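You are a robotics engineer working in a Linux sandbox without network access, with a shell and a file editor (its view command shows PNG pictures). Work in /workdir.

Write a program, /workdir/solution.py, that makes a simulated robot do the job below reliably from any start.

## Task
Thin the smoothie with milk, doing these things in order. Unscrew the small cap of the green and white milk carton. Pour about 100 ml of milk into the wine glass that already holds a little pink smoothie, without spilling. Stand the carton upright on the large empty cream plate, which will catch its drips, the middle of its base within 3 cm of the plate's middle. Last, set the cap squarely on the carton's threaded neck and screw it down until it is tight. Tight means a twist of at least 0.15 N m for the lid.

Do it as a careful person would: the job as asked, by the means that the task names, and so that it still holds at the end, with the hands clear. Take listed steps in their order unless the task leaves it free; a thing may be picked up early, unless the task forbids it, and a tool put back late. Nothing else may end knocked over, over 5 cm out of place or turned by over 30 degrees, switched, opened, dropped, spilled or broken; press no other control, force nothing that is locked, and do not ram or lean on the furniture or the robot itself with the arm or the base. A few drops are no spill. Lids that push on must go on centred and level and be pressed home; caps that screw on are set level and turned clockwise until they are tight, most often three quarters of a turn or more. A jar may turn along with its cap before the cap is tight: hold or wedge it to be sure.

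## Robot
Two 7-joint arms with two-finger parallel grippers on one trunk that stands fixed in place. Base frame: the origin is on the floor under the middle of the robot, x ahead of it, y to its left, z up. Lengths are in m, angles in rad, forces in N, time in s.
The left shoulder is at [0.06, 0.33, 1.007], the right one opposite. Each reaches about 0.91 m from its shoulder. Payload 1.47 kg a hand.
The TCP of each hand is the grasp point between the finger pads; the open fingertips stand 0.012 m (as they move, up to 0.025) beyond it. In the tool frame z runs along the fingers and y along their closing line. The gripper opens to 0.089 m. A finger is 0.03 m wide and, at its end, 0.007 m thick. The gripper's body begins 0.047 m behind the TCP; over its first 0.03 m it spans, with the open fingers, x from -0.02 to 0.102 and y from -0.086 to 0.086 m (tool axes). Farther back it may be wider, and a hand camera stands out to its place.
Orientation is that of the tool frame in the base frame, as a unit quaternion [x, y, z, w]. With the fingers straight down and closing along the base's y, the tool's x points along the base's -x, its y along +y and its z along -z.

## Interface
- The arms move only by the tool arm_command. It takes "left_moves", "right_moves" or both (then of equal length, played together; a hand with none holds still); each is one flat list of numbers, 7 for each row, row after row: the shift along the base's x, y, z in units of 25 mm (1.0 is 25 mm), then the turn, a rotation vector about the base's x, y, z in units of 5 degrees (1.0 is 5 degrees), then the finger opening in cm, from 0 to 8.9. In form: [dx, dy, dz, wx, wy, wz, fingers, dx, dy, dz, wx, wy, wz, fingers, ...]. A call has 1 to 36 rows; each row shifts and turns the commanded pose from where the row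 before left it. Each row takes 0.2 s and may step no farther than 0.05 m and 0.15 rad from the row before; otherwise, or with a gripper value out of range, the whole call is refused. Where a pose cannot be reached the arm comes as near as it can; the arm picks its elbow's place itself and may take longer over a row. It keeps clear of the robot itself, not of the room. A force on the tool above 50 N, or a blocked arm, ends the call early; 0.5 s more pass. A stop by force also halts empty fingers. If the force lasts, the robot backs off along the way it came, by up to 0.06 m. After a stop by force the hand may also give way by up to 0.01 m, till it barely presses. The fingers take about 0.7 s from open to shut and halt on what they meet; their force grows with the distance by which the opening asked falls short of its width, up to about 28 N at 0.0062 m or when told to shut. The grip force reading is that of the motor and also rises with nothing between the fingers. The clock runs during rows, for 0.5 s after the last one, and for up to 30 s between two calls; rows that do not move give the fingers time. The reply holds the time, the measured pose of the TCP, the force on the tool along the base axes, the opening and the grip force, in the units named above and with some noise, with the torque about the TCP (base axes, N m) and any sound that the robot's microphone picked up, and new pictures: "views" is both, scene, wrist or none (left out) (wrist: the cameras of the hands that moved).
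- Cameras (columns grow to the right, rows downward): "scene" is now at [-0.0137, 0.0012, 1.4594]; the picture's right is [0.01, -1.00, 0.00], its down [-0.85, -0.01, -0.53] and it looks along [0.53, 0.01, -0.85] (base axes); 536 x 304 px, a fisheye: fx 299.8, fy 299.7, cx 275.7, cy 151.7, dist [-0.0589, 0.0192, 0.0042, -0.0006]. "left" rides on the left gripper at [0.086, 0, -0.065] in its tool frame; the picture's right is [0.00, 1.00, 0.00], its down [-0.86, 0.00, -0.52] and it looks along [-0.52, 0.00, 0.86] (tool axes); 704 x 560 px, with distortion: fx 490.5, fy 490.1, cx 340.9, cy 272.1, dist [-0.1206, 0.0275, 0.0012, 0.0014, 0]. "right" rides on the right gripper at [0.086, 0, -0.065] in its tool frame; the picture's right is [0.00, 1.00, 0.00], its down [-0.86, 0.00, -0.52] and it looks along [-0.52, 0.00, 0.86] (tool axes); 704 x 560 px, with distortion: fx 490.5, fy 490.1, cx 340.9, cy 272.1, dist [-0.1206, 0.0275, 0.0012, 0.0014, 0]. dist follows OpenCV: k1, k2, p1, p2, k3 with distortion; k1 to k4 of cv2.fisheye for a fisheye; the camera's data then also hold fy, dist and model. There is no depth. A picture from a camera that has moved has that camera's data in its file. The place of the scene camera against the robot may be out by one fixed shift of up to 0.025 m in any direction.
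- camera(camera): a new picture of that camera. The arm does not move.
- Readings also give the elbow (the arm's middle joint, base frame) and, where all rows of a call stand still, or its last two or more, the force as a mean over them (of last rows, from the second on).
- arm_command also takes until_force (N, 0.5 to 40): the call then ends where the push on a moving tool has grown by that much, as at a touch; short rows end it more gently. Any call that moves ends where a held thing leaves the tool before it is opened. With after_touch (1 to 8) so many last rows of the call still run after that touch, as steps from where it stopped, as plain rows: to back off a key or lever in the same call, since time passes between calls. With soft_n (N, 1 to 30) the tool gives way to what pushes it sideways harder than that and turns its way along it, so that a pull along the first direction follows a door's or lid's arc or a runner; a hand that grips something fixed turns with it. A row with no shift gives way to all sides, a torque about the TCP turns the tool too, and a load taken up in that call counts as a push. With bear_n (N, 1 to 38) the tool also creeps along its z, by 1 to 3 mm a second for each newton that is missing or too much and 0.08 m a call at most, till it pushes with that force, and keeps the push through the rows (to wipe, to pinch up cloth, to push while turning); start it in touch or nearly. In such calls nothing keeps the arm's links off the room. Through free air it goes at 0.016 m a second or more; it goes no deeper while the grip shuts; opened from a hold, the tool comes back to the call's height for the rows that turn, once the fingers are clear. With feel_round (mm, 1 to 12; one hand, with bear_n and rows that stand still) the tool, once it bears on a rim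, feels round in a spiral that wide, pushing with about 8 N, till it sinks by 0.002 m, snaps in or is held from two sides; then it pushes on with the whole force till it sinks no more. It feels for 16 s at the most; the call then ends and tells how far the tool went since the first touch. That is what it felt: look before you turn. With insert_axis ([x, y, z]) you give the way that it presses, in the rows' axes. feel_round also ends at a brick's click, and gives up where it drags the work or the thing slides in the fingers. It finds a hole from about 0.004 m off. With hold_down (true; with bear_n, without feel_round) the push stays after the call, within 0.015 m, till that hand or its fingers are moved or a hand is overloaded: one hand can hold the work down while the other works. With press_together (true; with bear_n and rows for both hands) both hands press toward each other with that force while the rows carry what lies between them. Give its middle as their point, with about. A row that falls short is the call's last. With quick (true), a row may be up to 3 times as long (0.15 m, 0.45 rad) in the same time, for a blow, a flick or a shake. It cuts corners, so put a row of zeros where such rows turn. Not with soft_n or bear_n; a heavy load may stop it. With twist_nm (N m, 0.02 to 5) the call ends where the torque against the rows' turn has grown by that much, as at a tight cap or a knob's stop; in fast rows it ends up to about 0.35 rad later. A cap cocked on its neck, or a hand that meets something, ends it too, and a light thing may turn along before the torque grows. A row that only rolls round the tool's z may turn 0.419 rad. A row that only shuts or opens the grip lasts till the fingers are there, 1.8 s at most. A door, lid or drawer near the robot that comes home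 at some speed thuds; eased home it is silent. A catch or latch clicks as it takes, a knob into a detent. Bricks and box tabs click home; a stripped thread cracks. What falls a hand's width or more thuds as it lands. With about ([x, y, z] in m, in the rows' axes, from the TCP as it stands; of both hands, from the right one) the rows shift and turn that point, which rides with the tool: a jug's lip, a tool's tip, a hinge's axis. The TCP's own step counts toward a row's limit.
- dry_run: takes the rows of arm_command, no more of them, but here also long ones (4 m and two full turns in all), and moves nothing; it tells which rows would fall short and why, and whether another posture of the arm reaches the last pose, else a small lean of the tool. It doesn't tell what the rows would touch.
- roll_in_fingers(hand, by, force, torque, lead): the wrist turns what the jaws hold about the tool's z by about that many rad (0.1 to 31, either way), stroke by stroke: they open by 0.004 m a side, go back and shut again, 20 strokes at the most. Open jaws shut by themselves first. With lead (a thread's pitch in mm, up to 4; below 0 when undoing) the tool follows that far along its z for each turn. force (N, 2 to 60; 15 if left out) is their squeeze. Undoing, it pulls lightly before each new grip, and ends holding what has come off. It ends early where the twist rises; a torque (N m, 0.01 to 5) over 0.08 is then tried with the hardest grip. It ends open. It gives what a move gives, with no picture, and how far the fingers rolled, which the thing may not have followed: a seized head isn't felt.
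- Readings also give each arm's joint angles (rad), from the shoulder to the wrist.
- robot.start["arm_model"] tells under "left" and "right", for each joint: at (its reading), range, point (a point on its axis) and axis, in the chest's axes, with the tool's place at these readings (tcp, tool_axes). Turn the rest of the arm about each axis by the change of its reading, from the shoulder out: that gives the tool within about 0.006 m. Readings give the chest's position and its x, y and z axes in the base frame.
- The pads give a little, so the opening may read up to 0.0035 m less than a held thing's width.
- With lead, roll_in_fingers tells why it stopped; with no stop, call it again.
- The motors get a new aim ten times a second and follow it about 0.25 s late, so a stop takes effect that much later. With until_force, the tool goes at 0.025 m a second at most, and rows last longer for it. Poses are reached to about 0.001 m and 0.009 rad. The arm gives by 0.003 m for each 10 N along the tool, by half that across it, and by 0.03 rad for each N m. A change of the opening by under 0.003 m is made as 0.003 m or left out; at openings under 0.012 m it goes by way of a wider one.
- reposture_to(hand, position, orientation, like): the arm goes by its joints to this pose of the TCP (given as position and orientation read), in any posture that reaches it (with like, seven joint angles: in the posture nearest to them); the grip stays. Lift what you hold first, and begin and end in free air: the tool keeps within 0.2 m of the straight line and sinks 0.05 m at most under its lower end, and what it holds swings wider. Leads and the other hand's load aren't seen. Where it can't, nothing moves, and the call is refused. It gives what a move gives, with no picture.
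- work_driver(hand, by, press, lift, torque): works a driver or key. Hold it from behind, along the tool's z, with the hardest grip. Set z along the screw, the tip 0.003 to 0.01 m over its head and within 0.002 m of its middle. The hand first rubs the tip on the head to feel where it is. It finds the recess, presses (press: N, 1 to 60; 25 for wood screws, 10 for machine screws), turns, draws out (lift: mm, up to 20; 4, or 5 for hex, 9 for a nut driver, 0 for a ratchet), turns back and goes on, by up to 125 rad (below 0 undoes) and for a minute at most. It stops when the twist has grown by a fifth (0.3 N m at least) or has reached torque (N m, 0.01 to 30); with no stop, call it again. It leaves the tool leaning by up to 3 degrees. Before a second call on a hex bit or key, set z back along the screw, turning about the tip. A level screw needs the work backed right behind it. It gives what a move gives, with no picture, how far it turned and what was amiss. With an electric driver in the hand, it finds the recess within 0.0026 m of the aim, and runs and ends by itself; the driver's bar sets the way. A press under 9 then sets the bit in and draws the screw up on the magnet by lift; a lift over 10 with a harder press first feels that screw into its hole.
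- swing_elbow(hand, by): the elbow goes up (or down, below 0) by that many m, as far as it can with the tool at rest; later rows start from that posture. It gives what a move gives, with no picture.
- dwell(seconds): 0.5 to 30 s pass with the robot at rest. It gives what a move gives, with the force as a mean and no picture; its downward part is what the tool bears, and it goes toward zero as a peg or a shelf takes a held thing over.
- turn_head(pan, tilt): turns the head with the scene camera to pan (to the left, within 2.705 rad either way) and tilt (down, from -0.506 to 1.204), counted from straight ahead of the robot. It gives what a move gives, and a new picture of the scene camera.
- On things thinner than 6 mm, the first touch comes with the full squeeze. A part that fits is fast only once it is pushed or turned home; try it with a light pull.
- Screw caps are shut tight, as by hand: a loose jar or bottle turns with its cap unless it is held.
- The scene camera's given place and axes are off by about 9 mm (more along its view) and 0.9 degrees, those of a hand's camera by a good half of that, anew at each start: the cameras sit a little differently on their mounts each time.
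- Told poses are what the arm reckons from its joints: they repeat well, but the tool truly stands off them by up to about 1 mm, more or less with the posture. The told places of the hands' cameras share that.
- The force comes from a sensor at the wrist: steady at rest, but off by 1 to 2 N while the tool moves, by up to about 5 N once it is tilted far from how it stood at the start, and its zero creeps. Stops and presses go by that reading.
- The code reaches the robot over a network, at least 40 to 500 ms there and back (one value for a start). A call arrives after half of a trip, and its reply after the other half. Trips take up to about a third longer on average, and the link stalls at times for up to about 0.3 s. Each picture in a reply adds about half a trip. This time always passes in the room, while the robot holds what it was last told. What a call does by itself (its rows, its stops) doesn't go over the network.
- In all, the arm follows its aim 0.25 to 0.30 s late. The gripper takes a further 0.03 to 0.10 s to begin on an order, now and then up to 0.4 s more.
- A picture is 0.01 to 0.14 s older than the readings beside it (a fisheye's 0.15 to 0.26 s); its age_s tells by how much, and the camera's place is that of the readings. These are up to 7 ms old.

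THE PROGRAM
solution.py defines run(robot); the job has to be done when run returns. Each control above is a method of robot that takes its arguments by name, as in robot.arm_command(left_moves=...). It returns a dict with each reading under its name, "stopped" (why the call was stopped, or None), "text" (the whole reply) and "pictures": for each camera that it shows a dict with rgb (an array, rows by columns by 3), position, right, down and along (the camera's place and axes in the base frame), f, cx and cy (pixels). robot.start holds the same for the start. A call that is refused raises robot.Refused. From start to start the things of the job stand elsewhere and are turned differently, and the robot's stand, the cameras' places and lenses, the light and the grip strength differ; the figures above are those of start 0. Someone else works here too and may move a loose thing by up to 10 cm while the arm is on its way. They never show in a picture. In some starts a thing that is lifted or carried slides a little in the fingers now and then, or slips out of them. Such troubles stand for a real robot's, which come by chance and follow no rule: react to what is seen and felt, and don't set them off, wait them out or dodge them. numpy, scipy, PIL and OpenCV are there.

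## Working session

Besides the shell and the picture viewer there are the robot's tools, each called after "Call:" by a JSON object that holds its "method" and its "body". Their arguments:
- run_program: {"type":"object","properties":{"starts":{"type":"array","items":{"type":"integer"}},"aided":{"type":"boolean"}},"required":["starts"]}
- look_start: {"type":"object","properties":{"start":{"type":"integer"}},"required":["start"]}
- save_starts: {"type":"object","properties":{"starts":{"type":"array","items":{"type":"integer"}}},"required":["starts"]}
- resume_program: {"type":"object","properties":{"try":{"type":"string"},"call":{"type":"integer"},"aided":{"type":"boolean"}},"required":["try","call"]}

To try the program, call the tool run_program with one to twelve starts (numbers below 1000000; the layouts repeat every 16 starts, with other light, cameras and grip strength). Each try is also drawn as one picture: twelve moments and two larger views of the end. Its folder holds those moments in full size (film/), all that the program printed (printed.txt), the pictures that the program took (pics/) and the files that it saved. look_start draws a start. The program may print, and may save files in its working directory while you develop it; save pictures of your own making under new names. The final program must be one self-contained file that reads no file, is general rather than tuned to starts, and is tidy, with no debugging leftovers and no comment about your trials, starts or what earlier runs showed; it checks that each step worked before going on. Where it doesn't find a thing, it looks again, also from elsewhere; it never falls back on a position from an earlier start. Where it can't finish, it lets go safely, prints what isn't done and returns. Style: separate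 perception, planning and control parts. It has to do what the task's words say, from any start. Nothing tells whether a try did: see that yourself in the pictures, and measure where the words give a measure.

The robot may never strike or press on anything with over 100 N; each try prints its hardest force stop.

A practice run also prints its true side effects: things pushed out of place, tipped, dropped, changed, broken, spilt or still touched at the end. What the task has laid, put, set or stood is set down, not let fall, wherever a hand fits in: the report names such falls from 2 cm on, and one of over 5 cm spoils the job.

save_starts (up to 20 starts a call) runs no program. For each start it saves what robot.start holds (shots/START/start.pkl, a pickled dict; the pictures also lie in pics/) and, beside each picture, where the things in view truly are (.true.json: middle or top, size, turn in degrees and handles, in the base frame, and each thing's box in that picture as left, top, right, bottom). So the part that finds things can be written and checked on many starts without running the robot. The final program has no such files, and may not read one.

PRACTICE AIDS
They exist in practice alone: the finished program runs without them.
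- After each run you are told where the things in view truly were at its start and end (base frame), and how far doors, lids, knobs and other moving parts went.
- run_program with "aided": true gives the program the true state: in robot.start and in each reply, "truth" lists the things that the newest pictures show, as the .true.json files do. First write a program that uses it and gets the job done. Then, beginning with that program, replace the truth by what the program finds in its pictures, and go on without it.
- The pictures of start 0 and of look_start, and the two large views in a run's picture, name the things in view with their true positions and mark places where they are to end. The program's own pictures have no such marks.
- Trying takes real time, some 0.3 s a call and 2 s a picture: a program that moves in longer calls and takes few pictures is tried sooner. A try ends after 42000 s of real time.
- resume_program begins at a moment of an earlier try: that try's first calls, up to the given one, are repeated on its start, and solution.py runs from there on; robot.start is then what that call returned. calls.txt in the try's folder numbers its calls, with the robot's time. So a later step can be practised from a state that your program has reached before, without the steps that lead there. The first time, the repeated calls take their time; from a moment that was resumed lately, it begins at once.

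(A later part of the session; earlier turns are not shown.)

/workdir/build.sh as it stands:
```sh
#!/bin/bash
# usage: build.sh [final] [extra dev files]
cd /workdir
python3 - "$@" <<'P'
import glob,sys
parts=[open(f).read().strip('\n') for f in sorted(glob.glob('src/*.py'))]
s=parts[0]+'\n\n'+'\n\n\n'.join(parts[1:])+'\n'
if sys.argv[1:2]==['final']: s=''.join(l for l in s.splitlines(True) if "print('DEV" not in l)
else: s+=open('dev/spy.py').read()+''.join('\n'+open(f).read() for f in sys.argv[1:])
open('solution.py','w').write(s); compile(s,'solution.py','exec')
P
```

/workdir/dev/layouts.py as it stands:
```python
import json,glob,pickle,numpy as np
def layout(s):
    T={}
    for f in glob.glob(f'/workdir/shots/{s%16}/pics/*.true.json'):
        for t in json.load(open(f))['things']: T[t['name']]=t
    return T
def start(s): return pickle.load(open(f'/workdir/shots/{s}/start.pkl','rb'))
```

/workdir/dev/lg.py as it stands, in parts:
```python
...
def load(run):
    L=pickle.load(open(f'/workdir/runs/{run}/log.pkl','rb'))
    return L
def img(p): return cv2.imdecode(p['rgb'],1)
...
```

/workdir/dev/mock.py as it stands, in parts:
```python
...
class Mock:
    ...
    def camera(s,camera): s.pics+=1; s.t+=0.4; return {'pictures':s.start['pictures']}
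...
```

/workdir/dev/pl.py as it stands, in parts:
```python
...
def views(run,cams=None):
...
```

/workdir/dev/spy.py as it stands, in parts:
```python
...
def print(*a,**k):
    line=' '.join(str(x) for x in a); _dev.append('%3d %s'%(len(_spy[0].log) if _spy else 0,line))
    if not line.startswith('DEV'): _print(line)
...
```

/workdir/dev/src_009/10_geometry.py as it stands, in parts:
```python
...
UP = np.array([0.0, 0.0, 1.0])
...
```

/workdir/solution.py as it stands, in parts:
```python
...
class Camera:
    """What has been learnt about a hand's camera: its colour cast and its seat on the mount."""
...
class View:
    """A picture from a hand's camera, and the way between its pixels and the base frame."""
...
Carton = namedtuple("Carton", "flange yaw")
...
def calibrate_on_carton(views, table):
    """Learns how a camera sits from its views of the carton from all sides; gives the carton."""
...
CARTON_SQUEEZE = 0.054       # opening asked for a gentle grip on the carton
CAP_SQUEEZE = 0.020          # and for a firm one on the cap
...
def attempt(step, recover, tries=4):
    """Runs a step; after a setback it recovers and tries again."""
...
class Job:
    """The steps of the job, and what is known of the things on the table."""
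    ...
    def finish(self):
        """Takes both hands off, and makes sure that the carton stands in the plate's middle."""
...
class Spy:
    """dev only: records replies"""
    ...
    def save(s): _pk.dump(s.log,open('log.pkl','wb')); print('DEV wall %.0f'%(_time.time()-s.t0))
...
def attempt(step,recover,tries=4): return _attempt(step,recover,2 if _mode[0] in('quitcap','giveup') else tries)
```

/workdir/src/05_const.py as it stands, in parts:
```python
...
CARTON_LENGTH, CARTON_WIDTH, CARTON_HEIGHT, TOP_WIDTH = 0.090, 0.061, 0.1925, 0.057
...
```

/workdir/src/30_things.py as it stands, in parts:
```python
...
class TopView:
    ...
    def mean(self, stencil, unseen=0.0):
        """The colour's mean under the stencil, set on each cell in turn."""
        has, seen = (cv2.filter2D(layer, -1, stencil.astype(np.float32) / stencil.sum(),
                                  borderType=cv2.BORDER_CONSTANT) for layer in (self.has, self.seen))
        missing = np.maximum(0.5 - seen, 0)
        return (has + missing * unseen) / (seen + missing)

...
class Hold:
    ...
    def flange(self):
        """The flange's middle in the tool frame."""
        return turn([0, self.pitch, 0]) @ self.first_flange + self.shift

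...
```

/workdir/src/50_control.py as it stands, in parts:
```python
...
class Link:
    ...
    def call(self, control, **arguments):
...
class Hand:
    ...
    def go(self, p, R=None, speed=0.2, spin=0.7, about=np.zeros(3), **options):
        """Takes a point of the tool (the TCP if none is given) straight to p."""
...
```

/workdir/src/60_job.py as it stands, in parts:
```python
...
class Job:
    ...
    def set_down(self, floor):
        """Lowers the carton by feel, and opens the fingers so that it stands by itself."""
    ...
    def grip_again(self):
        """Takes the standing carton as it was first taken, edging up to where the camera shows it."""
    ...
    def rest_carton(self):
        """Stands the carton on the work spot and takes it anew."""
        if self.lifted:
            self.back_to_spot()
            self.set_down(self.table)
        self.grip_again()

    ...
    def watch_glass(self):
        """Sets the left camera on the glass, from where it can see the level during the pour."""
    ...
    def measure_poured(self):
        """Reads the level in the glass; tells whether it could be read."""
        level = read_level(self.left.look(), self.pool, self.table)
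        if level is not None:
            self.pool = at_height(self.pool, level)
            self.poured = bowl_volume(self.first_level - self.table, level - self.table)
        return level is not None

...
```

Call:
{"method": "run_program", "body": {"starts": [1,3,4,5,8,10,11,13,22,23,31,41]}}

```text
start 1: the program ran to its end; ended at 240 s after 97 calls; force stops 0; side effects: none; picture: runs/014_start1/film.png
truly, at the start (base frame, m): long life milk carton middle [0.518, -0.283, 0.861], turned 137.0 degrees; wine glass middle [0.813, 0.037, 0.86], turned 27.0 degrees; side plate middle [0.459, 0.347, 0.77], turned 8.0 degrees; lid middle [0.518, -0.283, 0.961], turned 137.0 degrees
truly, at the end (base frame, m): long life milk carton middle [0.459, 0.345, 0.868], turned -156.0 degrees; wine glass middle [0.813, 0.037, 0.86], turned 27.0 degrees; side plate middle [0.459, 0.347, 0.77], turned 8.0 degrees
MODE quitcap
Trying again: practice.
Stopped: practice. Not done: screw the cap down, check the carton with the hands clear.

start 3: the program ran to its end; ended at 254 s after 100 calls; force stops 0; side effects: none; picture: runs/014_start3/film.png
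truly, at the start (base frame, m): long life milk carton middle [0.48, -0.292, 0.861], turned 31.0 degrees; wine glass middle [0.584, -0.141, 0.86], turned -75.0 degrees; side plate middle [0.424, 0.205, 0.77], turned -77.0 degrees; lid middle [0.48, -0.292, 0.961], turned 31.0 degrees
truly, at the end (base frame, m): long life milk carton middle [0.424, 0.204, 0.868], turned 20.0 degrees; wine glass middle [0.584, -0.141, 0.86], turned -75.0 degrees; side plate middle [0.424, 0.205, 0.77], turned -77.0 degrees; lid middle [0.424, 0.204, 0.967], turned 81.0 degrees; sponge middle [0.605, 0.275, 0.776]; paper straw middle [0.695, 0.335, 0.868], turned 145.0 degrees; paper straw middle [0.722, 0.286, 0.868], turned -84.0 degrees; paper straw middle [0.702, 0.341, 0.868], turned 134.0 degrees; paper straw middle [0.735, 0.29, 0.868], turned -50.0 degrees; paper straw middle [0.742, 0.296, 0.868], turned -37.0 degrees; paper straw middle [0.747, 0.303, 0.868], turned -26.0 degrees; glass of straws middle [0.719, 0.316, 0.835], turned -90.0 degrees; paper straw middle [0.75, 0.312, 0.868], turned -14.0 degrees; paper straw middle [0.742, 0.337, 0.868], turned 48.0 degrees; paper straw middle [0.748, 0.326, 0.868], turned 15.0 degrees
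MODE deep9
Done: about 99 ml poured, the carton stands on the plate, and its cap is tight.

start 4: the program ran to its end; ended at 207 s after 98 calls; force stops 0; side effects: none; picture: runs/014_start4/film.png
truly, at the start (base frame, m): long life milk carton middle [0.585, -0.069, 0.861], turned 151.0 degrees; wine glass middle [0.71, -0.006, 0.86], turned -135.0 degrees; side plate middle [0.528, 0.343, 0.77], turned 88.0 degrees; lid middle [0.585, -0.069, 0.961], turned 151.0 degrees
truly, at the end (base frame, m): long life milk carton middle [0.526, 0.342, 0.868], turned -160.0 degrees; wine glass middle [0.71, -0.006, 0.86], turned -135.0 degrees; side plate middle [0.528, 0.343, 0.77], turned 88.0 degrees
MODE quitcap
Trying again: practice.
Stopped: practice. Not done: screw the cap down, check the carton with the hands clear.

start 5: the program ran to its end; ended at 200 s after 94 calls; force stops 0; side effects: none; picture: runs/014_start5/film.png
truly, at the start (base frame, m): long life milk carton middle [0.433, -0.31, 0.861], turned 81.0 degrees; wine glass middle [0.771, -0.079, 0.86], turned -161.0 degrees; side plate middle [0.499, 0.056, 0.77], turned -49.0 degrees; lid middle [0.433, -0.31, 0.961], turned 81.0 degrees
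truly, at the end (base frame, m): long life milk carton middle [0.498, 0.055, 0.868], turned -174.0 degrees; wine glass middle [0.771, -0.079, 0.86], turned -161.0 degrees; side plate middle [0.499, 0.056, 0.77], turned -49.0 degrees
MODE quitcap
Trying again: practice.
Stopped: practice. Not done: screw the cap down, check the carton with the hands clear.

start 8: the program ran to its end; ended at 241 s after 98 calls; force stops 0; side effects: none; picture: runs/014_start8/film.png
truly, at the start (base frame, m): long life milk carton middle [0.411, -0.163, 0.861], turned 128.0 degrees; wine glass middle [0.77, 0.199, 0.86], turned -86.0 degrees; side plate middle [0.481, 0.088, 0.77], turned 90.0 degrees; lid middle [0.411, -0.163, 0.961], turned 128.0 degrees
truly, at the end (base frame, m): long life milk carton middle [0.48, 0.087, 0.868], turned -171.0 degrees; wine glass middle [0.77, 0.199, 0.86], turned -86.0 degrees; side plate middle [0.481, 0.088, 0.77], turned 90.0 degrees; lid middle [0.48, 0.087, 0.967], turned -119.0 degrees; sponge middle [0.655, 0.325, 0.776]
MODE deep9
Done: about 99 ml poured, the carton stands on the plate, and its cap is tight.

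start 10: the program ran to its end; ended at 252 s after 103 calls; force stops 0; side effects: none; picture: runs/014_start10/film.png
truly, at the start (base frame, m): long life milk carton middle [0.551, -0.115, 0.861], turned 148.0 degrees; wine glass middle [0.762, 0.178, 0.86], turned -61.0 degrees; side plate middle [0.428, 0.224, 0.77], turned -168.0 degrees; lid middle [0.551, -0.115, 0.961], turned 148.0 degrees
truly, at the end (base frame, m): long life milk carton middle [0.427, 0.224, 0.868], turned -160.0 degrees; wine glass middle [0.762, 0.178, 0.86], turned -61.0 degrees; side plate middle [0.428, 0.224, 0.77], turned -168.0 degrees; lid middle [0.427, 0.224, 0.967], turned -100.0 degrees; sponge middle [0.605, 0.325, 0.776]; paper straw middle [0.695, 0.385, 0.868], turned 145.0 degrees; paper straw middle [0.722, 0.336, 0.868], turned -84.0 degrees; paper straw middle [0.702, 0.391, 0.868], turned 134.0 degrees; paper straw middle [0.735, 0.34, 0.868], turned -50.0 degrees; paper straw middle [0.742, 0.346, 0.868], turned -37.0 degrees; paper straw middle [0.747, 0.354, 0.868], turned -26.0 degrees; glass of straws middle [0.719, 0.366, 0.835], turned -90.0 degrees; paper straw middle [0.75, 0.362, 0.868], turned -14.0 degrees; paper straw middle [0.742, 0.387, 0.868], turned 48.0 degrees; paper straw middle [0.748, 0.376, 0.868], turned 15.0 degrees
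MODE deep7
The cap slid in the fingers; it is gripped anew.
Done: about 99 ml poured, the carton stands on the plate, and its cap is tight.

start 11: the program ran to its end; ended at 238 s after 99 calls; force stops 0; side effects: none; picture: runs/014_start11/film.png
truly, at the start (base frame, m): long life milk carton middle [0.526, 0.074, 0.861], turned -56.0 degrees; wine glass middle [0.648, 0.056, 0.86], turned -8.0 degrees; side plate middle [0.488, 0.257, 0.77], turned -100.0 degrees; lid middle [0.526, 0.074, 0.961], turned -56.0 degrees
truly, at the end (base frame, m): long life milk carton middle [0.487, 0.257, 0.868], turned 19.0 degrees; wine glass middle [0.648, 0.056, 0.86], turned -8.0 degrees; side plate middle [0.488, 0.257, 0.77], turned -100.0 degrees; lid middle [0.487, 0.257, 0.967], turned 87.0 degrees; sponge middle [0.655, 0.325, 0.776]; paper straw middle [0.745, 0.385, 0.868], turned 145.0 degrees; paper straw middle [0.772, 0.336, 0.868], turned -84.0 degrees; paper straw middle [0.752, 0.391, 0.868], turned 134.0 degrees; paper straw middle [0.785, 0.34, 0.868], turned -50.0 degrees; paper straw middle [0.792, 0.346, 0.868], turned -37.0 degrees; paper straw middle [0.797, 0.353, 0.868], turned -26.0 degrees; glass of straws middle [0.769, 0.366, 0.835], turned -90.0 degrees; paper straw middle [0.8, 0.362, 0.868], turned -14.0 degrees; paper straw middle [0.792, 0.387, 0.868], turned 48.0 degrees; paper straw middle [0.798, 0.376, 0.868], turned 15.0 degrees
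MODE deep5
Done: about 99 ml poured, the carton stands on the plate, and its cap is tight.

start 13: the program ran to its end; ended at 219 s after 93 calls; force stops 0; side effects: none; picture: runs/014_start13/film.png
truly, at the start (base frame, m): long life milk carton middle [0.554, -0.149, 0.861], turned 82.0 degrees; wine glass middle [0.755, -0.072, 0.86], turned -116.0 degrees; side plate middle [0.508, 0.057, 0.77], turned 144.0 degrees; lid middle [0.554, -0.149, 0.961], turned 82.0 degrees
truly, at the end (base frame, m): long life milk carton middle [0.471, -0.11, 0.861], turned 171.0 degrees; wine glass middle [0.755, -0.072, 0.86], turned -116.0 degrees; side plate middle [0.508, 0.057, 0.77], turned 144.0 degrees
MODE giveup
Trying again: practice.
Stopped: practice. Not done: pour the milk, stand the carton on the plate, screw the cap down, check the carton with the hands clear.

start 22: the program ran to its end; ended at 253 s after 100 calls; force stops 0; side effects: none; picture: runs/014_start22/film.png
truly, at the start (base frame, m): long life milk carton middle [0.603, -0.206, 0.861], turned 178.0 degrees; wine glass middle [0.793, 0.138, 0.86], turned 0.0 degrees; side plate middle [0.52, 0.177, 0.77], turned 116.0 degrees; lid middle [0.603, -0.206, 0.961], turned 178.0 degrees
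truly, at the end (base frame, m): long life milk carton middle [0.523, 0.177, 0.868], turned -168.0 degrees; wine glass middle [0.793, 0.138, 0.86], turned 0.0 degrees; side plate middle [0.52, 0.177, 0.77], turned 116.0 degrees; lid middle [0.523, 0.177, 0.967], turned -100.0 degrees; sponge middle [0.705, 0.275, 0.776]; paper straw middle [0.795, 0.335, 0.868], turned 145.0 degrees; paper straw middle [0.822, 0.286, 0.868], turned -84.0 degrees; paper straw middle [0.802, 0.341, 0.868], turned 134.0 degrees; paper straw middle [0.835, 0.289, 0.868], turned -50.0 degrees; paper straw middle [0.842, 0.296, 0.868], turned -37.0 degrees; paper straw middle [0.847, 0.303, 0.868], turned -26.0 degrees; glass of straws middle [0.819, 0.316, 0.835], turned -90.0 degrees; paper straw middle [0.85, 0.312, 0.868], turned -14.0 degrees; paper straw middle [0.842, 0.337, 0.868], turned 48.0 degrees; paper straw middle [0.848, 0.326, 0.868], turned 15.0 degrees
MODE deep7aim
Done: about 99 ml poured, the carton stands on the plate, and its cap is tight.

start 23: the program ran to its end; ended at 189 s after 73 calls; force stops 0; side effects: none; picture: runs/014_start23/film.png
truly, at the start (base frame, m): long life milk carton middle [0.481, -0.241, 0.861], turned -74.0 degrees; wine glass middle [0.811, 0.104, 0.86], turned -124.0 degrees; side plate middle [0.508, 0.267, 0.77], turned 166.0 degrees; lid middle [0.481, -0.241, 0.961], turned -74.0 degrees
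truly, at the end (base frame, m): long life milk carton middle [0.479, -0.108, 0.861], turned -10.0 degrees; wine glass middle [0.811, 0.104, 0.86], turned -124.0 degrees; side plate middle [0.508, 0.267, 0.77], turned 166.0 degrees; lid middle [0.472, -0.105, 0.96], turned 71.0 degrees
MODE deep5aim
Trying again: the left hand did not get to its place (stopped in row 6 (left hand): the held thing left the tool; the commanded pose is now the measured one).
Trying again: the cap did not come off.
Stopped: the cap did not come off. Not done: unscrew the cap, pour the milk, stand the carton on the plate, screw the cap down, check the carton with the hands clear.

start 31: the program ran to its end; ended at 220 s after 94 calls; force stops 0; side effects: none; picture: runs/014_start31/film.png
truly, at the start (base frame, m): long life milk carton middle [0.568, -0.404, 0.861], turned 84.0 degrees; wine glass middle [0.784, 0.063, 0.86], turned 169.0 degrees; side plate middle [0.487, 0.013, 0.77], turned 114.0 degrees
truly, at the end (base frame, m): long life milk carton middle [0.485, 0.014, 0.868], turned -177.0 degrees; wine glass middle [0.784, 0.063, 0.86], turned 169.0 degrees; side plate middle [0.487, 0.013, 0.77], turned 114.0 degrees
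MODE quitcap
Trying again: practice.
Stopped: practice. Not done: screw the cap down, check the carton with the hands clear.

start 41: the program ran to its end; ended at 244 s after 100 calls; force stops 0; side effects: none; picture: runs/014_start41/film.png
truly, at the start (base frame, m): long life milk carton middle [0.45, -0.225, 0.861], turned 50.0 degrees; wine glass middle [0.656, 0.091, 0.86], turned -152.0 degrees; side plate middle [0.472, 0.24, 0.77], turned -98.0 degrees; lid middle [0.45, -0.225, 0.961], turned 50.0 degrees
truly, at the end (base frame, m): long life milk carton middle [0.474, 0.239, 0.868], turned 19.0 degrees; wine glass middle [0.656, 0.091, 0.86], turned -152.0 degrees; side plate middle [0.472, 0.24, 0.77], turned -98.0 degrees; lid middle [0.474, 0.239, 0.967], turned 87.0 degrees; sponge middle [0.655, 0.325, 0.776]; paper straw middle [0.745, 0.385, 0.868], turned 145.0 degrees; paper straw middle [0.772, 0.336, 0.868], turned -84.0 degrees; paper straw middle [0.752, 0.391, 0.868], turned 134.0 degrees; paper straw middle [0.785, 0.34, 0.868], turned -50.0 degrees; paper straw middle [0.792, 0.346, 0.868], turned -37.0 degrees; paper straw middle [0.797, 0.354, 0.868], turned -26.0 degrees; glass of straws middle [0.769, 0.366, 0.835], turned -90.0 degrees; paper straw middle [0.8, 0.362, 0.868], turned -14.0 degrees; paper straw middle [0.792, 0.387, 0.868], turned 48.0 degrees; paper straw middle [0.798, 0.376, 0.868], turned 15.0 degrees
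MODE deep9aim
Done: about 99 ml poured, the carton stands on the plate, and its cap is tight.
```

```bash
cd /workdir/dev; python3 dv.py 014 | cut -c1-330; python3 - <<'E'
from lg import *
L=load('014_start23')
for i,e in enumerate(L):
    r=e['reply']
    if i>=32 and 'left_position' in r: print(i,e['call'][:7],e['tag'][-30:],r['time_s'],r['left_position'],r['left_ft_force'],r['left_finger_gap'],(r.get('stopped') or '')[:110], e['text'].split('\n')[-1][:100] if e['call'].startswith('roll') else '')
E
```

```text
1 @2:MODE quitcap top+1 milk312 z-0.1/-2.1 down4 @76:hold(-2, 0, 1) @82:Trying again: practice. @86:Stopped: practice. Not done: screw the cap down, check the carton with
3 @2:MODE deep9 top+1 milk391 z-0.1/-0.5 down5 tch(-3.6) seat(-5.2,1.2,-7.4) lift3.1
4 @2:MODE quitcap top+1 milk401 z0.2/-0.7 down5 @83:Trying again: practice. @87:Stopped: practice. Not done: screw the cap down, check the carton with
5 @2:MODE quitcap top+0 milk332 z-1.1/-1.1 down5 @79:Trying again: practice. @83:Stopped: practice. Not done: screw the cap down, check the carton with
8 @2:MODE deep9 top+1 milk381 z-0.0/-0.1 @53:hold(-4, 0, 1) down7 @76:hold(1, 0, 1) tch(-4.6) seat(3.4,-3.3,-8.5) lift2.4
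10 @2:MODE deep7 top+0 milk371 z-0.2/-0.5 down6 tch(-6.5) @87:The cap slid in the fingers; it is gripped anew. seat(-0.0,-0.2,-0.7) lift3.5
11 @2:MODE deep5 top+0 milk292 z0.6/0.7 down7 @77:hold(2, 2, 2) @79:hold(0, 0, 0) tch(-5.1) seat(-0.9,-0.0,-5.3) lift2.5
13 @2:MODE giveup top+1 milk322 z-0.0/-0.3 @50:Trying again: practice. down-0 @73:Stopped: practice. Not done: pour the milk, stand the carton on the pl down-0
22 @2:MODE deep7aim top+1 milk322 z0.9/-0.2 glass moved 0.020 down6 @80:hold(-2, 0, 0) tch(-1.7) seat(4.6,-1.9,-5.8) lift3.0
23 @2:MODE deep5aim top+0 milk312 z-0.0/-0.1 @42:Trying again: the left hand did not get to its place (stopped in row 6 z0.1/0.0 @54:Trying again: the cap did not come off. z-0.0/0.1 @66:Stopped: the cap did not come off. Not done: unscrew the cap, pour the
31 @2:MODE quitcap top-0 milk351 z0.1/1.0 glass moved 0.020 down7 @73:hold(2, -1, 1) @79:Trying again: practice. @83:Stopped: practice. Not done: screw the cap down, check the carton with
41 @2:MODE deep9aim top+1 milk332 z0.6/0.4 down7 @78:hold(1, 2, 2) @80:hold(0, 0, 0) tch(-3.6) seat(-0.6,-6.0,-8.0) lift3.0
32 arm_com open_carton/feel_top 67.3 [0.4794, -0.1056, 0.9742] [0.0, -0.2, 0.8] 0.0449 stopped in row 17 (left hand): the force on the tool changed by as much as was asked; the commanded pose now l 
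33 arm_com open_carton/feel_top 68.9 [0.4801, -0.1058, 0.9743] [-0.2, -0.3, 0.6] 0.0449 stopped in row 5 (left hand): the force on the tool changed by as much as was asked; the commanded pose now li 
34 arm_com carton/unscrew/reach_round_cap 69.7 [0.48, -0.1058, 0.9743] [0.0, -0.1, 0.2] 0.0449  
35 arm_com carton/unscrew/reach_round_cap 71.0 [0.4797, -0.1048, 0.9814] [0.1, 0.1, -0.1] 0.0449  
36 arm_com open_carton/unscrew 72.1 [0.4797, -0.1049, 0.9815] [0.3, 0.0, -0.2] 0.0272  
37 roll_in open_carton/unscrew 102.2 [0.4805, -0.106, 0.9911] [0.1, 0.1, 0.0] 0.0272 it has come off its thread and is still held stopped: it has come off its thread and is still held
38 arm_com open_carton/unscrew 103.3 [0.4805, -0.106, 0.9908] [-0.1, -0.2, 0.0] 0.0312  
39 arm_com open_carton/unscrew 105.0 [0.4781, -0.1086, 0.9839] [-2.9, -2.3, 3.7] 0.032  
40 arm_com open_carton/unscrew 106.2 [0.4782, -0.1094, 0.9885] [-3.2, -2.0, 9.3] 0.0224  
41 arm_com open_carton/unscrew 107.9 [0.4827, -0.102, 1.0131] [0.0, 0.0, 0.1] 0.02 stopped in row 6 (left hand): the held thing left the tool; the commanded pose is now the measured one 
42 arm_com leave_cap 109.0 [0.4828, -0.102, 1.0132] [0.0, 0.0, 0.1] 0.0452  
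43 arm_com leave_cap/lift_left_hand 110.1 [0.4829, -0.1018, 1.037] [0.0, 0.1, 0.0] 0.0452  
44 arm_com open_carton/feel_top 111.0 [0.4828, -0.102, 1.037] [-0.1, 0.2, -0.2] 0.0452  
45 arm_com open_carton/feel_top 113.2 [0.4797, -0.106, 0.9979] [-0.2, -0.1, 0.2] 0.0452  
46 arm_com open_carton/feel_top 117.2 [0.48, -0.1062, 0.9744] [0.0, -0.1, 0.7] 0.0452 stopped in row 17 (left hand): the force on the tool changed by as much as was asked; the commanded pose now l 
47 arm_com open_carton/feel_top 118.8 [0.4797, -0.1056, 0.9744] [0.3, -0.4, 0.6] 0.0452 stopped in row 5 (left hand): the force on the tool changed by as much as was asked; the commanded pose now li 
48 arm_com carton/unscrew/reach_round_cap 119.7 [0.4796, -0.1058, 0.9743] [0.3, 0.1, 0.6] 0.0452  
49 arm_com carton/unscrew/reach_round_cap 121.0 [0.4791, -0.1055, 0.9822] [0.1, -0.1, 0.2] 0.0452  
50 arm_com open_carton/unscrew 126.6 [0.4793, -0.1055, 0.9822] [-1.6, -0.4, 0.6] 0.0252  
51 roll_in open_carton/unscrew 136.0 [0.4791, -0.106, 0.9819] [-0.5, -0.2, 0.3] 0.0244 the jaws are shut, and hold nothing stopped: the jaws are shut, and hold nothing
52 roll_in open_carton/unscrew 138.2 [0.4787, -0.1054, 0.9819] [-0.1, -1.4, 0.2] 0.0244 the jaws are shut, and hold nothing stopped: the jaws are shut, and hold nothing
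53 roll_in open_carton/unscrew 140.3 [0.479, -0.1059, 0.9819] [-0.2, -1.5, -0.2] 0.0244 the jaws are shut, and hold nothing stopped: the jaws are shut, and hold nothing
54 arm_com leave_cap 141.4 [0.4795, -0.1053, 0.9818] [-0.1, -0.1, 0.2] 0.0449  
55 arm_com leave_cap/lift_left_hand 142.9 [0.4795, -0.1053, 1.0379] [0.0, -0.2, -0.2] 0.0449  
56 arm_com open_carton/feel_top 143.8 [0.4793, -0.1055, 1.0374] [0.0, 0.0, 0.0] 0.0449  
57 arm_com open_carton/feel_top 145.1 [0.4796, -0.1063, 0.9975] [0.1, 0.0, 0.2] 0.0449  
58 arm_com open_carton/feel_top 149.2 [0.4798, -0.1068, 0.9743] [-0.1, 0.1, 0.6] 0.0449 stopped in row 17 (left hand): the force on the tool changed by as much as was asked; the commanded pose now l 
59 arm_com open_carton/feel_top 150.7 [0.4796, -0.1063, 0.9743] [-0.1, -0.2, 0.9] 0.0449 stopped in row 5 (left hand): the force on the tool changed by as much as was asked; the commanded pose now li 
60 arm_com carton/unscrew/reach_round_cap 151.6 [0.4796, -0.1063, 0.9743] [0.2, 0.0, 0.5] 0.0449  
61 arm_com carton/unscrew/reach_round_cap 152.9 [0.48, -0.1047, 0.982] [0.0, 0.0, -0.1] 0.0449  
62 arm_com open_carton/unscrew 158.5 [0.4794, -0.1047, 0.982] [-1.0, 0.7, -0.1] 0.0252  
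63 roll_in open_carton/unscrew 167.9 [0.4794, -0.1051, 0.9818] [-0.7, -0.5, -0.4] 0.0244 the jaws are shut, and hold nothing stopped: the jaws are shut, and hold nothing
64 roll_in open_carton/unscrew 170.1 [0.4793, -0.1052, 0.9817] [-0.2, -0.6, -0.3] 0.0244 the jaws are shut, and hold nothing stopped: the jaws are shut, and hold nothing
65 roll_in open_carton/unscrew 172.3 [0.4791, -0.1052, 0.9817] [-0.4, -0.1, 0.0] 0.0244 the jaws are shut, and hold nothing stopped: the jaws are shut, and hold nothing
66 arm_com let_go/leave_cap 173.4 [0.4794, -0.105, 0.9817] [-0.2, -0.1, -0.1] 0.0449  
67 arm_com et_go/leave_cap/lift_left_hand 174.8 [0.4795, -0.1049, 1.0376] [0.1, -0.2, 0.0] 0.0449  
68 arm_com let_go/clear_off 178.5 [0.3192, 0.38, 1.2458] [0.0, -0.2, 0.1] 0.0449  
69 arm_com et_go/clear_off/release_carton 179.8 [0.3195, 0.3795, 1.2458] [0.2, -0.3, 0.0] 0.0449  
70 arm_com et_go/clear_off/release_carton 181.2 [0.3194, 0.3796, 1.2458] [0.0, -0.1, 0.1] 0.0449  
71 arm_com et_go/clear_off/release_carton 183.7 [0.3195, 0.3796, 1.2458] [0.0, -0.1, 0.2] 0.0449  
72 arm_com let_go/clear_off 185.3 [0.3195, 0.3796, 1.2458] [-0.1, 0.0, 0.1] 0.0449  
73 repostu let_go/clear_off 189.3 [0.3194, 0.3796, 1.2458] [-0.3, -0.3, 0.3] 0.0449  
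```

```bash
cd /workdir/dev; sed -n '148,152p' ../runs/013_start37/calls.txt | cut -c1-150; cat pl.py | head -30; cat > mkres.py <<'E'
import sys; sys.path.insert(0,'/workdir')
from lg import *
import solution as S
L=load('013_start37'); st=L[0]['reply']
cam=S.Camera(); views=[]; last=dict(st)
def V(p,r): 
    q=dict(p); q['rgb']=img(p); return S.View(q,cam,np.array(r['left_position']),S.Rotation.from_quat(r['left_orientation']).as_matrix(),r['left_finger_gap'])
V(st['pics']['left'],st)
for e in L:
    last.update(e['reply'])
    if e['call']=='camera' and e['tag'].endswith('calibrate') and 'left' in e['reply']['pics']: views.append(V(e['reply']['pics']['left'],last))
print(len(views),S.calibrate_on_carton(views,0.76),cam.mount_error)
open('res37.py','w').write(f'''
def run(robot):
    spy=Spy(robot); _spy.append(spy)
    spy.start={{**{ {k:st[k] for k in ('arm_model','chest position','chest axes')}!r}, **robot.start}}
    job=Job(spy); job.left.camera.gains=np.array({cam.gains.tolist()}); job.left.camera.mount_error=np.array({cam.mount_error.tolist()})
    job.table=0.7607; job.plate=np.array([0.4985,0.0559,0.7768]); job.carton=Carton(np.array([0.4983,0.0563,0.9597]),0.105); job.hold=True; job.cap_off=True
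    job.left.asked_gap=CAP_SQUEEZE; job.right.asked_gap=CARTON_SQUEEZE
    try: attempt(job.screw_on,job.take_cap_back); job.finish(); print('finished')
    finally: spy.save(); open('dev.txt','w').write('\\n'.join(_dev)+'\\n')
''')
E
python3 mkres.py; cd ..; ./build.sh dev/res37.py; grep -c np.float dev/res37.py
```

```text
148 297.3 s arm_command
149 298.8 s arm_command
150 303.7 s arm_command
151 303.9 s camera
152 309.0 s arm_command
import glob as _g
for _f in sorted(_g.glob('/workdir/src/[0-4]*.py')): exec(compile(open(_f).read(),_f,'exec'))
from lg import load,img,sheet
from layouts import *
np.set_printoptions(precision=4,suppress=True,linewidth=200)
def views(run,cams=None):
    L=load(run); cams=cams or {'left':Camera(),'right':Camera()}; out=[]; st={}; T={}
    for e in L:
        r=e['reply']; st.update(r)
        for t in r.get('truth') or []:
            if t['name']!='wine glass' or 'wine glass' not in T or t['yaw']!=-90.0: T[t['name']]=t
        if e['call']=='start': continue
        for c,p in r['pics'].items():
            if c=='scene': continue
            q=dict(p); q['rgb']=img(p)
            v=View(q,cams[c],np.array(st[c+'_position']),Rotation.from_quat(st[c+'_orientation']).as_matrix(),st[c+'_finger_gap'])
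            v.tag=e['tag']; v.cam=c; v.T=dict(T); v.st=dict(st); v.raw=q['rgb']; out.append(v)
    return out
def sel(V,tag,cam=None): return [v for v in V if v.tag.startswith(tag) and cam in(None,v.cam)]
def shot(s):
    d=start(s); out=[]
    for c in('left','right'):
        v=View(d['pictures'][c],Camera(),np.array(d[c+'_position']),Rotation.from_quat(d[c+'_orientation']).as_matrix(),d[c+'_finger_gap']); v.raw=d['pictures'][c]['rgb']; out.append(v)
    return out
def draw(v,outlines,crop=None,z=2,err=None):
    im=np.clip(v.rgb*(0.6+0.4*v.image('unhidden')[...,None]),0,255).astype(np.uint8)
    allp=np.vstack([v.project(o.points,err) for o in outlines]); c=allp.mean(0).round().astype(int)
    x0,y0=(0,0) if crop is None else np.clip(c-crop//2,0,v.size-crop)
    if crop: im=im[y0:y0+crop,x0:x0+crop]
    im=cv2.resize(im,None,fx=z,fy=z,interpolation=cv2.INTER_CUBIC)
4 Carton(flange=array([ 0.4733, -0.1247,  0.9532]), yaw=np.float64(2.935226748380728)) [-0.0006  0.007   0.0046 -0.0103 -0.0013  0.0084]
0
```

Call:
{"method": "resume_program", "body": {"try": "013_start37", "call": 149}}

```text
start 37: the program ran to its end; ended at 387 s after 24 calls; force stops 0; side effects: none; picture: runs/015_start37/film.png
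truly, at the start (base frame, m): long life milk carton middle [0.433, -0.31, 0.861], turned 81.0 degrees; wine glass middle [0.771, -0.079, 0.86], turned -161.0 degrees; side plate middle [0.499, 0.056, 0.77], turned -49.0 degrees; lid middle [0.433, -0.31, 0.961], turned 81.0 degrees
truly, at the end (base frame, m): long life milk carton middle [0.499, 0.058, 0.868], turned -175.0 degrees; wine glass middle [0.771, -0.079, 0.86], turned -161.0 degrees; side plate middle [0.499, 0.056, 0.77], turned -49.0 degrees; lid middle [0.499, 0.058, 0.967], turned -103.0 degrees; sponge middle [0.605, 0.275, 0.776]; paper straw middle [0.722, 0.286, 0.868], turned -84.0 degrees; paper straw middle [0.735, 0.29, 0.868], turned -50.0 degrees; paper straw middle [0.695, 0.335, 0.868], turned 145.0 degrees; paper straw middle [0.742, 0.296, 0.868], turned -37.0 degrees; paper straw middle [0.702, 0.341, 0.868], turned 134.0 degrees; paper straw middle [0.747, 0.303, 0.868], turned -26.0 degrees; paper straw middle [0.75, 0.312, 0.868], turned -14.0 degrees; shot glass of chia seeds middle [0.678, -0.208, 0.798], turned -90.0 degrees; glass of straws middle [0.719, 0.316, 0.835], turned -90.0 degrees; paper straw middle [0.748, 0.326, 0.868], turned 15.0 degrees; paper straw middle [0.742, 0.337, 0.868], turned 48.0 degrees
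The cap slid in the fingers; it is gripped anew.
finished
```

```bash
cd /workdir/dev; cat ../runs/015_start37/dev.txt; cat > weigh.py <<'E'
def _f(self): return self.link.call('dwell',seconds=2)['right_ft_force'][2]
def _weigh(self,name):
    h=self.right; w=[]
    for _ in range(8):
        p=h.position
        h.go(p+0.012*UP,speed=0.05); a=_f(self); self.lifted=True
        self.set_down(self.carton.flange[2]-CARTON_HEIGHT); b=_f(self); w.append(b-a)
        self.grip_again()
    print('DEV weight',name,'%.3f +- %.3f'%(np.mean(w),np.std(w,ddof=1)/8**.5),np.round(w,1))
_pour=Job.pour
def pour(self):
    if not hasattr(self,'_w'):
        self._w=1; self.watch_glass(); _weigh(self,'before')
    _pour(self)
Job.pour=pour
_plate=Job.stand_on_plate
def stand_on_plate(self):
    if not hasattr(self,'_v'):
        self._v=1; self.rest_carton(); self.measure_poured(); print('DEV poured',self.poured); _weigh(self,'after')
    _plate(self)
Job.stand_on_plate=stand_on_plate
E
cd ..; ./build.sh dev/weigh.py
```

```text
  8 DEV touched [-0.0002 -0.0002 -0.0093]
  8 The cap slid in the fingers; it is gripped anew.
 12 DEV seated [-0.0009 -0.0001  0.0004] [1.6, 0.9, 5.8]
 19 DEV lift 0.003062999661833987 True
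 25 DEV final Carton(flange=array([0.4978, 0.0577, 0.9586]), yaw=np.float64(0.08769338486670306)) [0.4985 0.0564 0.7787]
 25 finished
 25 DEV wall 187
```

Call:
{"method": "run_program", "body": {"starts": [32,33,34,36,37,39,42,43,44,45,47,57]}}

```text
start 32: the program ran to its end; ended at 560 s after 306 calls; force stops 0; side effects: none; picture: runs/016_start32/film.png
truly, at the start (base frame, m): long life milk carton middle [0.659, -0.075, 0.861], turned 97.0 degrees; wine glass middle [0.861, 0.124, 0.86], turned 54.0 degrees; side plate middle [0.51, 0.201, 0.77], turned -115.0 degrees; lid middle [0.659, -0.075, 0.961], turned 97.0 degrees
truly, at the end (base frame, m): long life milk carton middle [0.51, 0.202, 0.868], turned -165.0 degrees; wine glass middle [0.861, 0.124, 0.86], turned 54.0 degrees; side plate middle [0.51, 0.201, 0.77], turned -115.0 degrees; lid middle [0.51, 0.202, 0.967], turned -99.0 degrees; sponge middle [0.705, 0.375, 0.776]; paper straw middle [0.822, 0.386, 0.868], turned -84.0 degrees
Done: about 101 ml poured, the carton stands on the plate, and its cap is tight.

start 33: the program ran to its end; ended at 551 s after 311 calls; force stops 0; side effects: none; picture: runs/016_start33/film.png
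truly, at the start (base frame, m): long life milk carton middle [0.518, -0.283, 0.861], turned 137.0 degrees; wine glass middle [0.813, 0.037, 0.86], turned 27.0 degrees; side plate middle [0.459, 0.347, 0.77], turned 8.0 degrees; lid middle [0.518, -0.283, 0.961], turned 137.0 degrees
truly, at the end (base frame, m): long life milk carton middle [0.46, 0.347, 0.868], turned -156.0 degrees; wine glass middle [0.813, 0.037, 0.86], turned 27.0 degrees; side plate middle [0.459, 0.347, 0.77], turned 8.0 degrees; lid middle [0.46, 0.347, 0.967], turned -78.0 degrees; sponge middle [0.655, 0.325, 0.776]; paper straw middle [0.745, 0.385, 0.868], turned 145.0 degrees; paper straw middle [0.752, 0.391, 0.868], turned 134.0 degrees; paper straw middle [0.772, 0.336, 0.868], turned -84.0 degrees; paper straw middle [0.785, 0.34, 0.868], turned -50.0 degrees; paper straw middle [0.792, 0.346, 0.868], turned -37.0 degrees; paper straw middle [0.792, 0.387, 0.868], turned 48.0 degrees; glass of straws middle [0.769, 0.366, 0.835], turned -90.0 degrees; paper straw middle [0.797, 0.353, 0.868], turned -26.0 degrees; paper straw middle [0.798, 0.376, 0.868], turned 15.0 degrees; paper straw middle [0.8, 0.362, 0.868], turned -14.0 degrees
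Done: about 99 ml poured, the carton stands on the plate, and its cap is tight.

start 34: the program ran to its end; ended at 560 s after 303 calls; force stops 0; side effects: none; picture: runs/016_start34/film.png
truly, at the start (base frame, m): long life milk carton middle [0.409, -0.088, 0.861], turned -164.0 degrees; wine glass middle [0.78, 0.011, 0.86], turned -101.0 degrees; side plate middle [0.387, 0.136, 0.77], turned -100.0 degrees; lid middle [0.409, -0.088, 0.961], turned -164.0 degrees
truly, at the end (base frame, m): long life milk carton middle [0.386, 0.135, 0.868], turned -160.0 degrees; wine glass middle [0.78, 0.011, 0.86], turned -101.0 degrees; side plate middle [0.387, 0.136, 0.77], turned -100.0 degrees; lid middle [0.386, 0.135, 0.967], turned -112.0 degrees; sponge middle [0.605, 0.275, 0.776]
Done: about 99 ml poured, the carton stands on the plate, and its cap is tight.

start 36: the program ran to its end; ended at 568 s after 303 calls; force stops 0; side effects: none; picture: runs/016_start36/film.png
truly, at the start (base frame, m): long life milk carton middle [0.585, -0.069, 0.861], turned 151.0 degrees; wine glass middle [0.71, -0.006, 0.86], turned -135.0 degrees; side plate middle [0.528, 0.343, 0.77], turned 88.0 degrees; lid middle [0.585, -0.069, 0.961], turned 151.0 degrees
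truly, at the end (base frame, m): long life milk carton middle [0.527, 0.342, 0.868], turned -161.0 degrees; wine glass middle [0.71, -0.006, 0.86], turned -135.0 degrees; side plate middle [0.528, 0.343, 0.77], turned 88.0 degrees; lid middle [0.527, 0.342, 0.967], turned -71.0 degrees; sponge middle [0.705, 0.325, 0.776]; paper straw middle [0.795, 0.385, 0.868], turned 145.0 degrees; paper straw middle [0.802, 0.391, 0.868], turned 134.0 degrees; paper straw middle [0.822, 0.336, 0.868], turned -84.0 degrees; paper straw middle [0.835, 0.339, 0.868], turned -50.0 degrees; paper straw middle [0.842, 0.346, 0.868], turned -37.0 degrees; paper straw middle [0.842, 0.387, 0.868], turned 48.0 degrees; glass of straws middle [0.819, 0.366, 0.835], turned -90.0 degrees; paper straw middle [0.847, 0.353, 0.868], turned -26.0 degrees; paper straw middle [0.85, 0.362, 0.868], turned -14.0 degrees; paper straw middle [0.848, 0.376, 0.868], turned 15.0 degrees
Done: about 96 ml poured, the carton stands on the plate, and its cap is tight.

start 37: the program ran to its end; ended at 583 s after 337 calls; force stops 0; side effects: none; picture: runs/016_start37/film.png
truly, at the start (base frame, m): long life milk carton middle [0.433, -0.31, 0.861], turned 81.0 degrees; wine glass middle [0.771, -0.079, 0.86], turned -161.0 degrees; side plate middle [0.499, 0.056, 0.77], turned -49.0 degrees; lid middle [0.433, -0.31, 0.961], turned 81.0 degrees
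truly, at the end (base frame, m): long life milk carton middle [0.499, 0.057, 0.868], turned -175.0 degrees; wine glass middle [0.771, -0.079, 0.86], turned -161.0 degrees; side plate middle [0.499, 0.056, 0.77], turned -49.0 degrees; lid middle [0.499, 0.057, 0.967], turned -118.0 degrees; sponge middle [0.605, 0.275, 0.776]; paper straw middle [0.722, 0.286, 0.868], turned -84.0 degrees; paper straw middle [0.735, 0.29, 0.868], turned -50.0 degrees; paper straw middle [0.695, 0.335, 0.868], turned 145.0 degrees; paper straw middle [0.742, 0.296, 0.868], turned -37.0 degrees; paper straw middle [0.702, 0.341, 0.868], turned 134.0 degrees; paper straw middle [0.747, 0.303, 0.868], turned -26.0 degrees; paper straw middle [0.75, 0.312, 0.868], turned -14.0 degrees; shot glass of chia seeds middle [0.678, -0.208, 0.798], turned -90.0 degrees; glass of straws middle [0.719, 0.316, 0.835], turned -90.0 degrees; paper straw middle [0.748, 0.326, 0.868], turned 15.0 degrees; paper straw middle [0.742, 0.337, 0.868], turned 48.0 degrees
Trying again: the right hand did not get to its place (stopped in row 5 (right hand): the held thing left the tool; the commanded pose is now the measured one).
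Trying again: the right hand did not get to its place (stopped in row 8 (right hand): the held thing left the tool; the commanded pose is now the measured one).
The carton slid in the fingers; it is gripped anew.
Done: about 98 ml poured, the carton stands on the plate, and its cap is tight.

start 39: the program ran to its end; ended at 551 s after 307 calls; force stops 0; side effects: none; picture: runs/016_start39/film.png
truly, at the start (base frame, m): long life milk carton middle [0.481, -0.241, 0.861], turned -74.0 degrees; wine glass middle [0.811, 0.104, 0.86], turned -124.0 degrees; side plate middle [0.508, 0.267, 0.77], turned 166.0 degrees; lid middle [0.481, -0.241, 0.961], turned -74.0 degrees
truly, at the end (base frame, m): long life milk carton middle [0.504, 0.267, 0.868], turned 17.0 degrees; wine glass middle [0.811, 0.104, 0.86], turned -124.0 degrees; side plate middle [0.508, 0.267, 0.77], turned 166.0 degrees; lid middle [0.504, 0.267, 0.967], turned 91.0 degrees; sponge middle [0.705, 0.375, 0.776]; paper straw middle [0.795, 0.435, 0.868], turned 145.0 degrees; paper straw middle [0.823, 0.386, 0.868], turned -84.0 degrees; paper straw middle [0.802, 0.441, 0.868], turned 134.0 degrees; paper straw middle [0.835, 0.389, 0.868], turned -50.0 degrees; paper straw middle [0.842, 0.396, 0.868], turned -37.0 degrees
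Done: about 102 ml poured, the carton stands on the plate, and its cap is tight.

start 42: the program ran to its end; ended at 488 s after 307 calls; force stops 0; side effects: none; picture: runs/016_start42/film.png
truly, at the start (base frame, m): long life milk carton middle [0.551, -0.115, 0.861], turned 148.0 degrees; wine glass middle [0.762, 0.178, 0.86], turned -61.0 degrees; side plate middle [0.428, 0.224, 0.77], turned -168.0 degrees; lid middle [0.551, -0.115, 0.961], turned 148.0 degrees
truly, at the end (base frame, m): long life milk carton middle [0.428, 0.223, 0.868], turned -160.0 degrees; wine glass middle [0.762, 0.178, 0.86], turned -61.0 degrees; side plate middle [0.428, 0.224, 0.77], turned -168.0 degrees; lid middle [0.428, 0.223, 0.967], turned -101.0 degrees; sponge middle [0.605, 0.325, 0.776]; paper straw middle [0.695, 0.385, 0.868], turned 145.0 degrees; paper straw middle [0.722, 0.336, 0.868], turned -84.0 degrees; paper straw middle [0.702, 0.391, 0.868], turned 134.0 degrees; paper straw middle [0.735, 0.34, 0.868], turned -50.0 degrees; paper straw middle [0.742, 0.346, 0.868], turned -37.0 degrees; paper straw middle [0.747, 0.353, 0.868], turned -26.0 degrees; glass of straws middle [0.719, 0.366, 0.835], turned -90.0 degrees; paper straw middle [0.75, 0.362, 0.868], turned -14.0 degrees; paper straw middle [0.742, 0.387, 0.868], turned 48.0 degrees; paper straw middle [0.748, 0.376, 0.868], turned 15.0 degrees
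Done: about 97 ml poured, the carton stands on the plate, and its cap is tight.

start 43: the program ran to its end; ended at 610 s after 300 calls; force stops 0; side effects: none; picture: runs/016_start43/film.png
truly, at the start (base frame, m): long life milk carton middle [0.526, 0.074, 0.861], turned -56.0 degrees; wine glass middle [0.648, 0.056, 0.86], turned -8.0 degrees; side plate middle [0.488, 0.257, 0.77], turned -100.0 degrees; lid middle [0.526, 0.074, 0.961], turned -56.0 degrees
truly, at the end (base frame, m): long life milk carton middle [0.493, 0.257, 0.868], turned 18.0 degrees; wine glass middle [0.648, 0.056, 0.86], turned -8.0 degrees; side plate middle [0.488, 0.257, 0.77], turned -100.0 degrees; lid middle [0.493, 0.257, 0.967], turned 95.0 degrees; sponge middle [0.655, 0.325, 0.776]; paper straw middle [0.745, 0.385, 0.868], turned 145.0 degrees; paper straw middle [0.772, 0.336, 0.868], turned -84.0 degrees; paper straw middle [0.752, 0.391, 0.868], turned 134.0 degrees; paper straw middle [0.785, 0.34, 0.868], turned -50.0 degrees; paper straw middle [0.792, 0.346, 0.868], turned -37.0 degrees; paper straw middle [0.797, 0.354, 0.868], turned -26.0 degrees; glass of straws middle [0.769, 0.366, 0.835], turned -90.0 degrees; paper straw middle [0.8, 0.362, 0.868], turned -14.0 degrees; paper straw middle [0.792, 0.387, 0.868], turned 48.0 degrees; paper straw middle [0.798, 0.376, 0.868], turned 15.0 degrees
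Done: about 99 ml poured, the carton stands on the plate, and its cap is tight.

start 44: the program ran to its end; ended at 634 s after 311 calls; force stops 0; side effects: none; picture: runs/016_start44/film.png
truly, at the start (base frame, m): long life milk carton middle [0.339, -0.134, 0.861], turned 76.0 degrees; wine glass middle [0.737, 0.078, 0.86], turned 15.0 degrees; side plate middle [0.465, 0.085, 0.77], turned -11.0 degrees; lid middle [0.339, -0.134, 0.961], turned 76.0 degrees
truly, at the end (base frame, m): long life milk carton middle [0.464, 0.084, 0.868], turned 10.0 degrees; wine glass middle [0.737, 0.078, 0.86], turned 15.0 degrees; side plate middle [0.465, 0.085, 0.77], turned -12.0 degrees; lid middle [0.464, 0.084, 0.967], turned 76.0 degrees; sponge middle [0.605, 0.275, 0.776]; paper straw middle [0.722, 0.286, 0.868], turned -84.0 degrees; paper straw middle [0.695, 0.335, 0.868], turned 145.0 degrees; paper straw middle [0.735, 0.29, 0.868], turned -50.0 degrees; paper straw middle [0.702, 0.341, 0.868], turned 134.0 degrees; paper straw middle [0.742, 0.296, 0.868], turned -37.0 degrees; paper straw middle [0.747, 0.304, 0.868], turned -26.0 degrees
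The carton slid in the fingers; it is gripped anew.
Done: about 101 ml poured, the carton stands on the plate, and its cap is tight.

start 45: the program ran to its end; ended at 535 s after 297 calls; force stops 0; side effects: none; picture: runs/016_start45/film.png
truly, at the start (base frame, m): long life milk carton middle [0.554, -0.149, 0.861], turned 82.0 degrees; wine glass middle [0.755, -0.072, 0.86], turned -116.0 degrees; side plate middle [0.508, 0.057, 0.77], turned 144.0 degrees; lid middle [0.554, -0.149, 0.961], turned 82.0 degrees
truly, at the end (base frame, m): long life milk carton middle [0.507, 0.057, 0.868], turned -175.0 degrees; wine glass middle [0.755, -0.072, 0.86], turned -116.0 degrees; side plate middle [0.508, 0.057, 0.77], turned 144.0 degrees; lid middle [0.507, 0.057, 0.967], turned -113.0 degrees; sponge middle [0.655, 0.275, 0.776]; paper straw middle [0.772, 0.286, 0.868], turned -84.0 degrees; paper straw middle [0.745, 0.335, 0.868], turned 145.0 degrees; paper straw middle [0.785, 0.29, 0.868], turned -50.0 degrees; paper straw middle [0.752, 0.341, 0.868], turned 134.0 degrees
Done: about 103 ml poured, the carton stands on the plate, and its cap is tight.

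start 47: the program ran to its end; ended at 562 s after 306 calls; force stops 0; side effects: none; picture: runs/016_start47/film.png
truly, at the start (base frame, m): long life milk carton middle [0.568, -0.404, 0.861], turned 84.0 degrees; wine glass middle [0.784, 0.063, 0.86], turned 169.0 degrees; side plate middle [0.487, 0.013, 0.77], turned 114.0 degrees; lid middle [0.568, -0.404, 0.961], turned 84.0 degrees
truly, at the end (base frame, m): long life milk carton middle [0.486, 0.012, 0.868], turned -177.0 degrees; wine glass middle [0.784, 0.063, 0.86], turned 169.0 degrees; side plate middle [0.487, 0.013, 0.77], turned 114.0 degrees; lid middle [0.486, 0.012, 0.967], turned -109.0 degrees; sponge middle [0.655, 0.275, 0.776]
truly, parts that move: blender speed dial turns from 0 (shut) to 90 (open) degrees: 0 at the start, 0 to 0 on the way, 0 at the end
The cap slid in the fingers; it is gripped anew.
Done: about 93 ml poured, the carton stands on the plate, and its cap is tight.

start 57: the program ran to its end; ended at 233 s after 152 calls; force stops 0; side effects: hemp glass was pushed out of place; chia glass was pushed out of place; picture: runs/016_start57/film.png
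truly, at the start (base frame, m): long life milk carton middle [0.45, -0.225, 0.861], turned 50.0 degrees; wine glass middle [0.656, 0.091, 0.86], turned -152.0 degrees; side plate middle [0.472, 0.24, 0.77], turned -98.0 degrees; lid middle [0.45, -0.225, 0.961], turned 50.0 degrees
truly, at the end (base frame, m): long life milk carton middle [0.791, -0.153, 0.861], turned -9.0 degrees; wine glass middle [0.656, 0.091, 0.86], turned -152.0 degrees; side plate middle [0.472, 0.24, 0.77], turned -98.0 degrees
Trying again: the right hand did not get to its place (stopped in row 5 (right hand): the held thing left the tool; the commanded pose is now the measured one).
Trying again: the carton could not be gripped anew.
Trying again: the carton could not be gripped anew.
Trying again: the carton could not be gripped anew.
Trying again: the carton could not be gripped anew.
Trying again: the carton could not be gripped anew.
Stopped: the carton could not be gripped anew. Not done: pour the milk, stand the carton on the plate, screw the cap down, check the carton with the hands clear.
```

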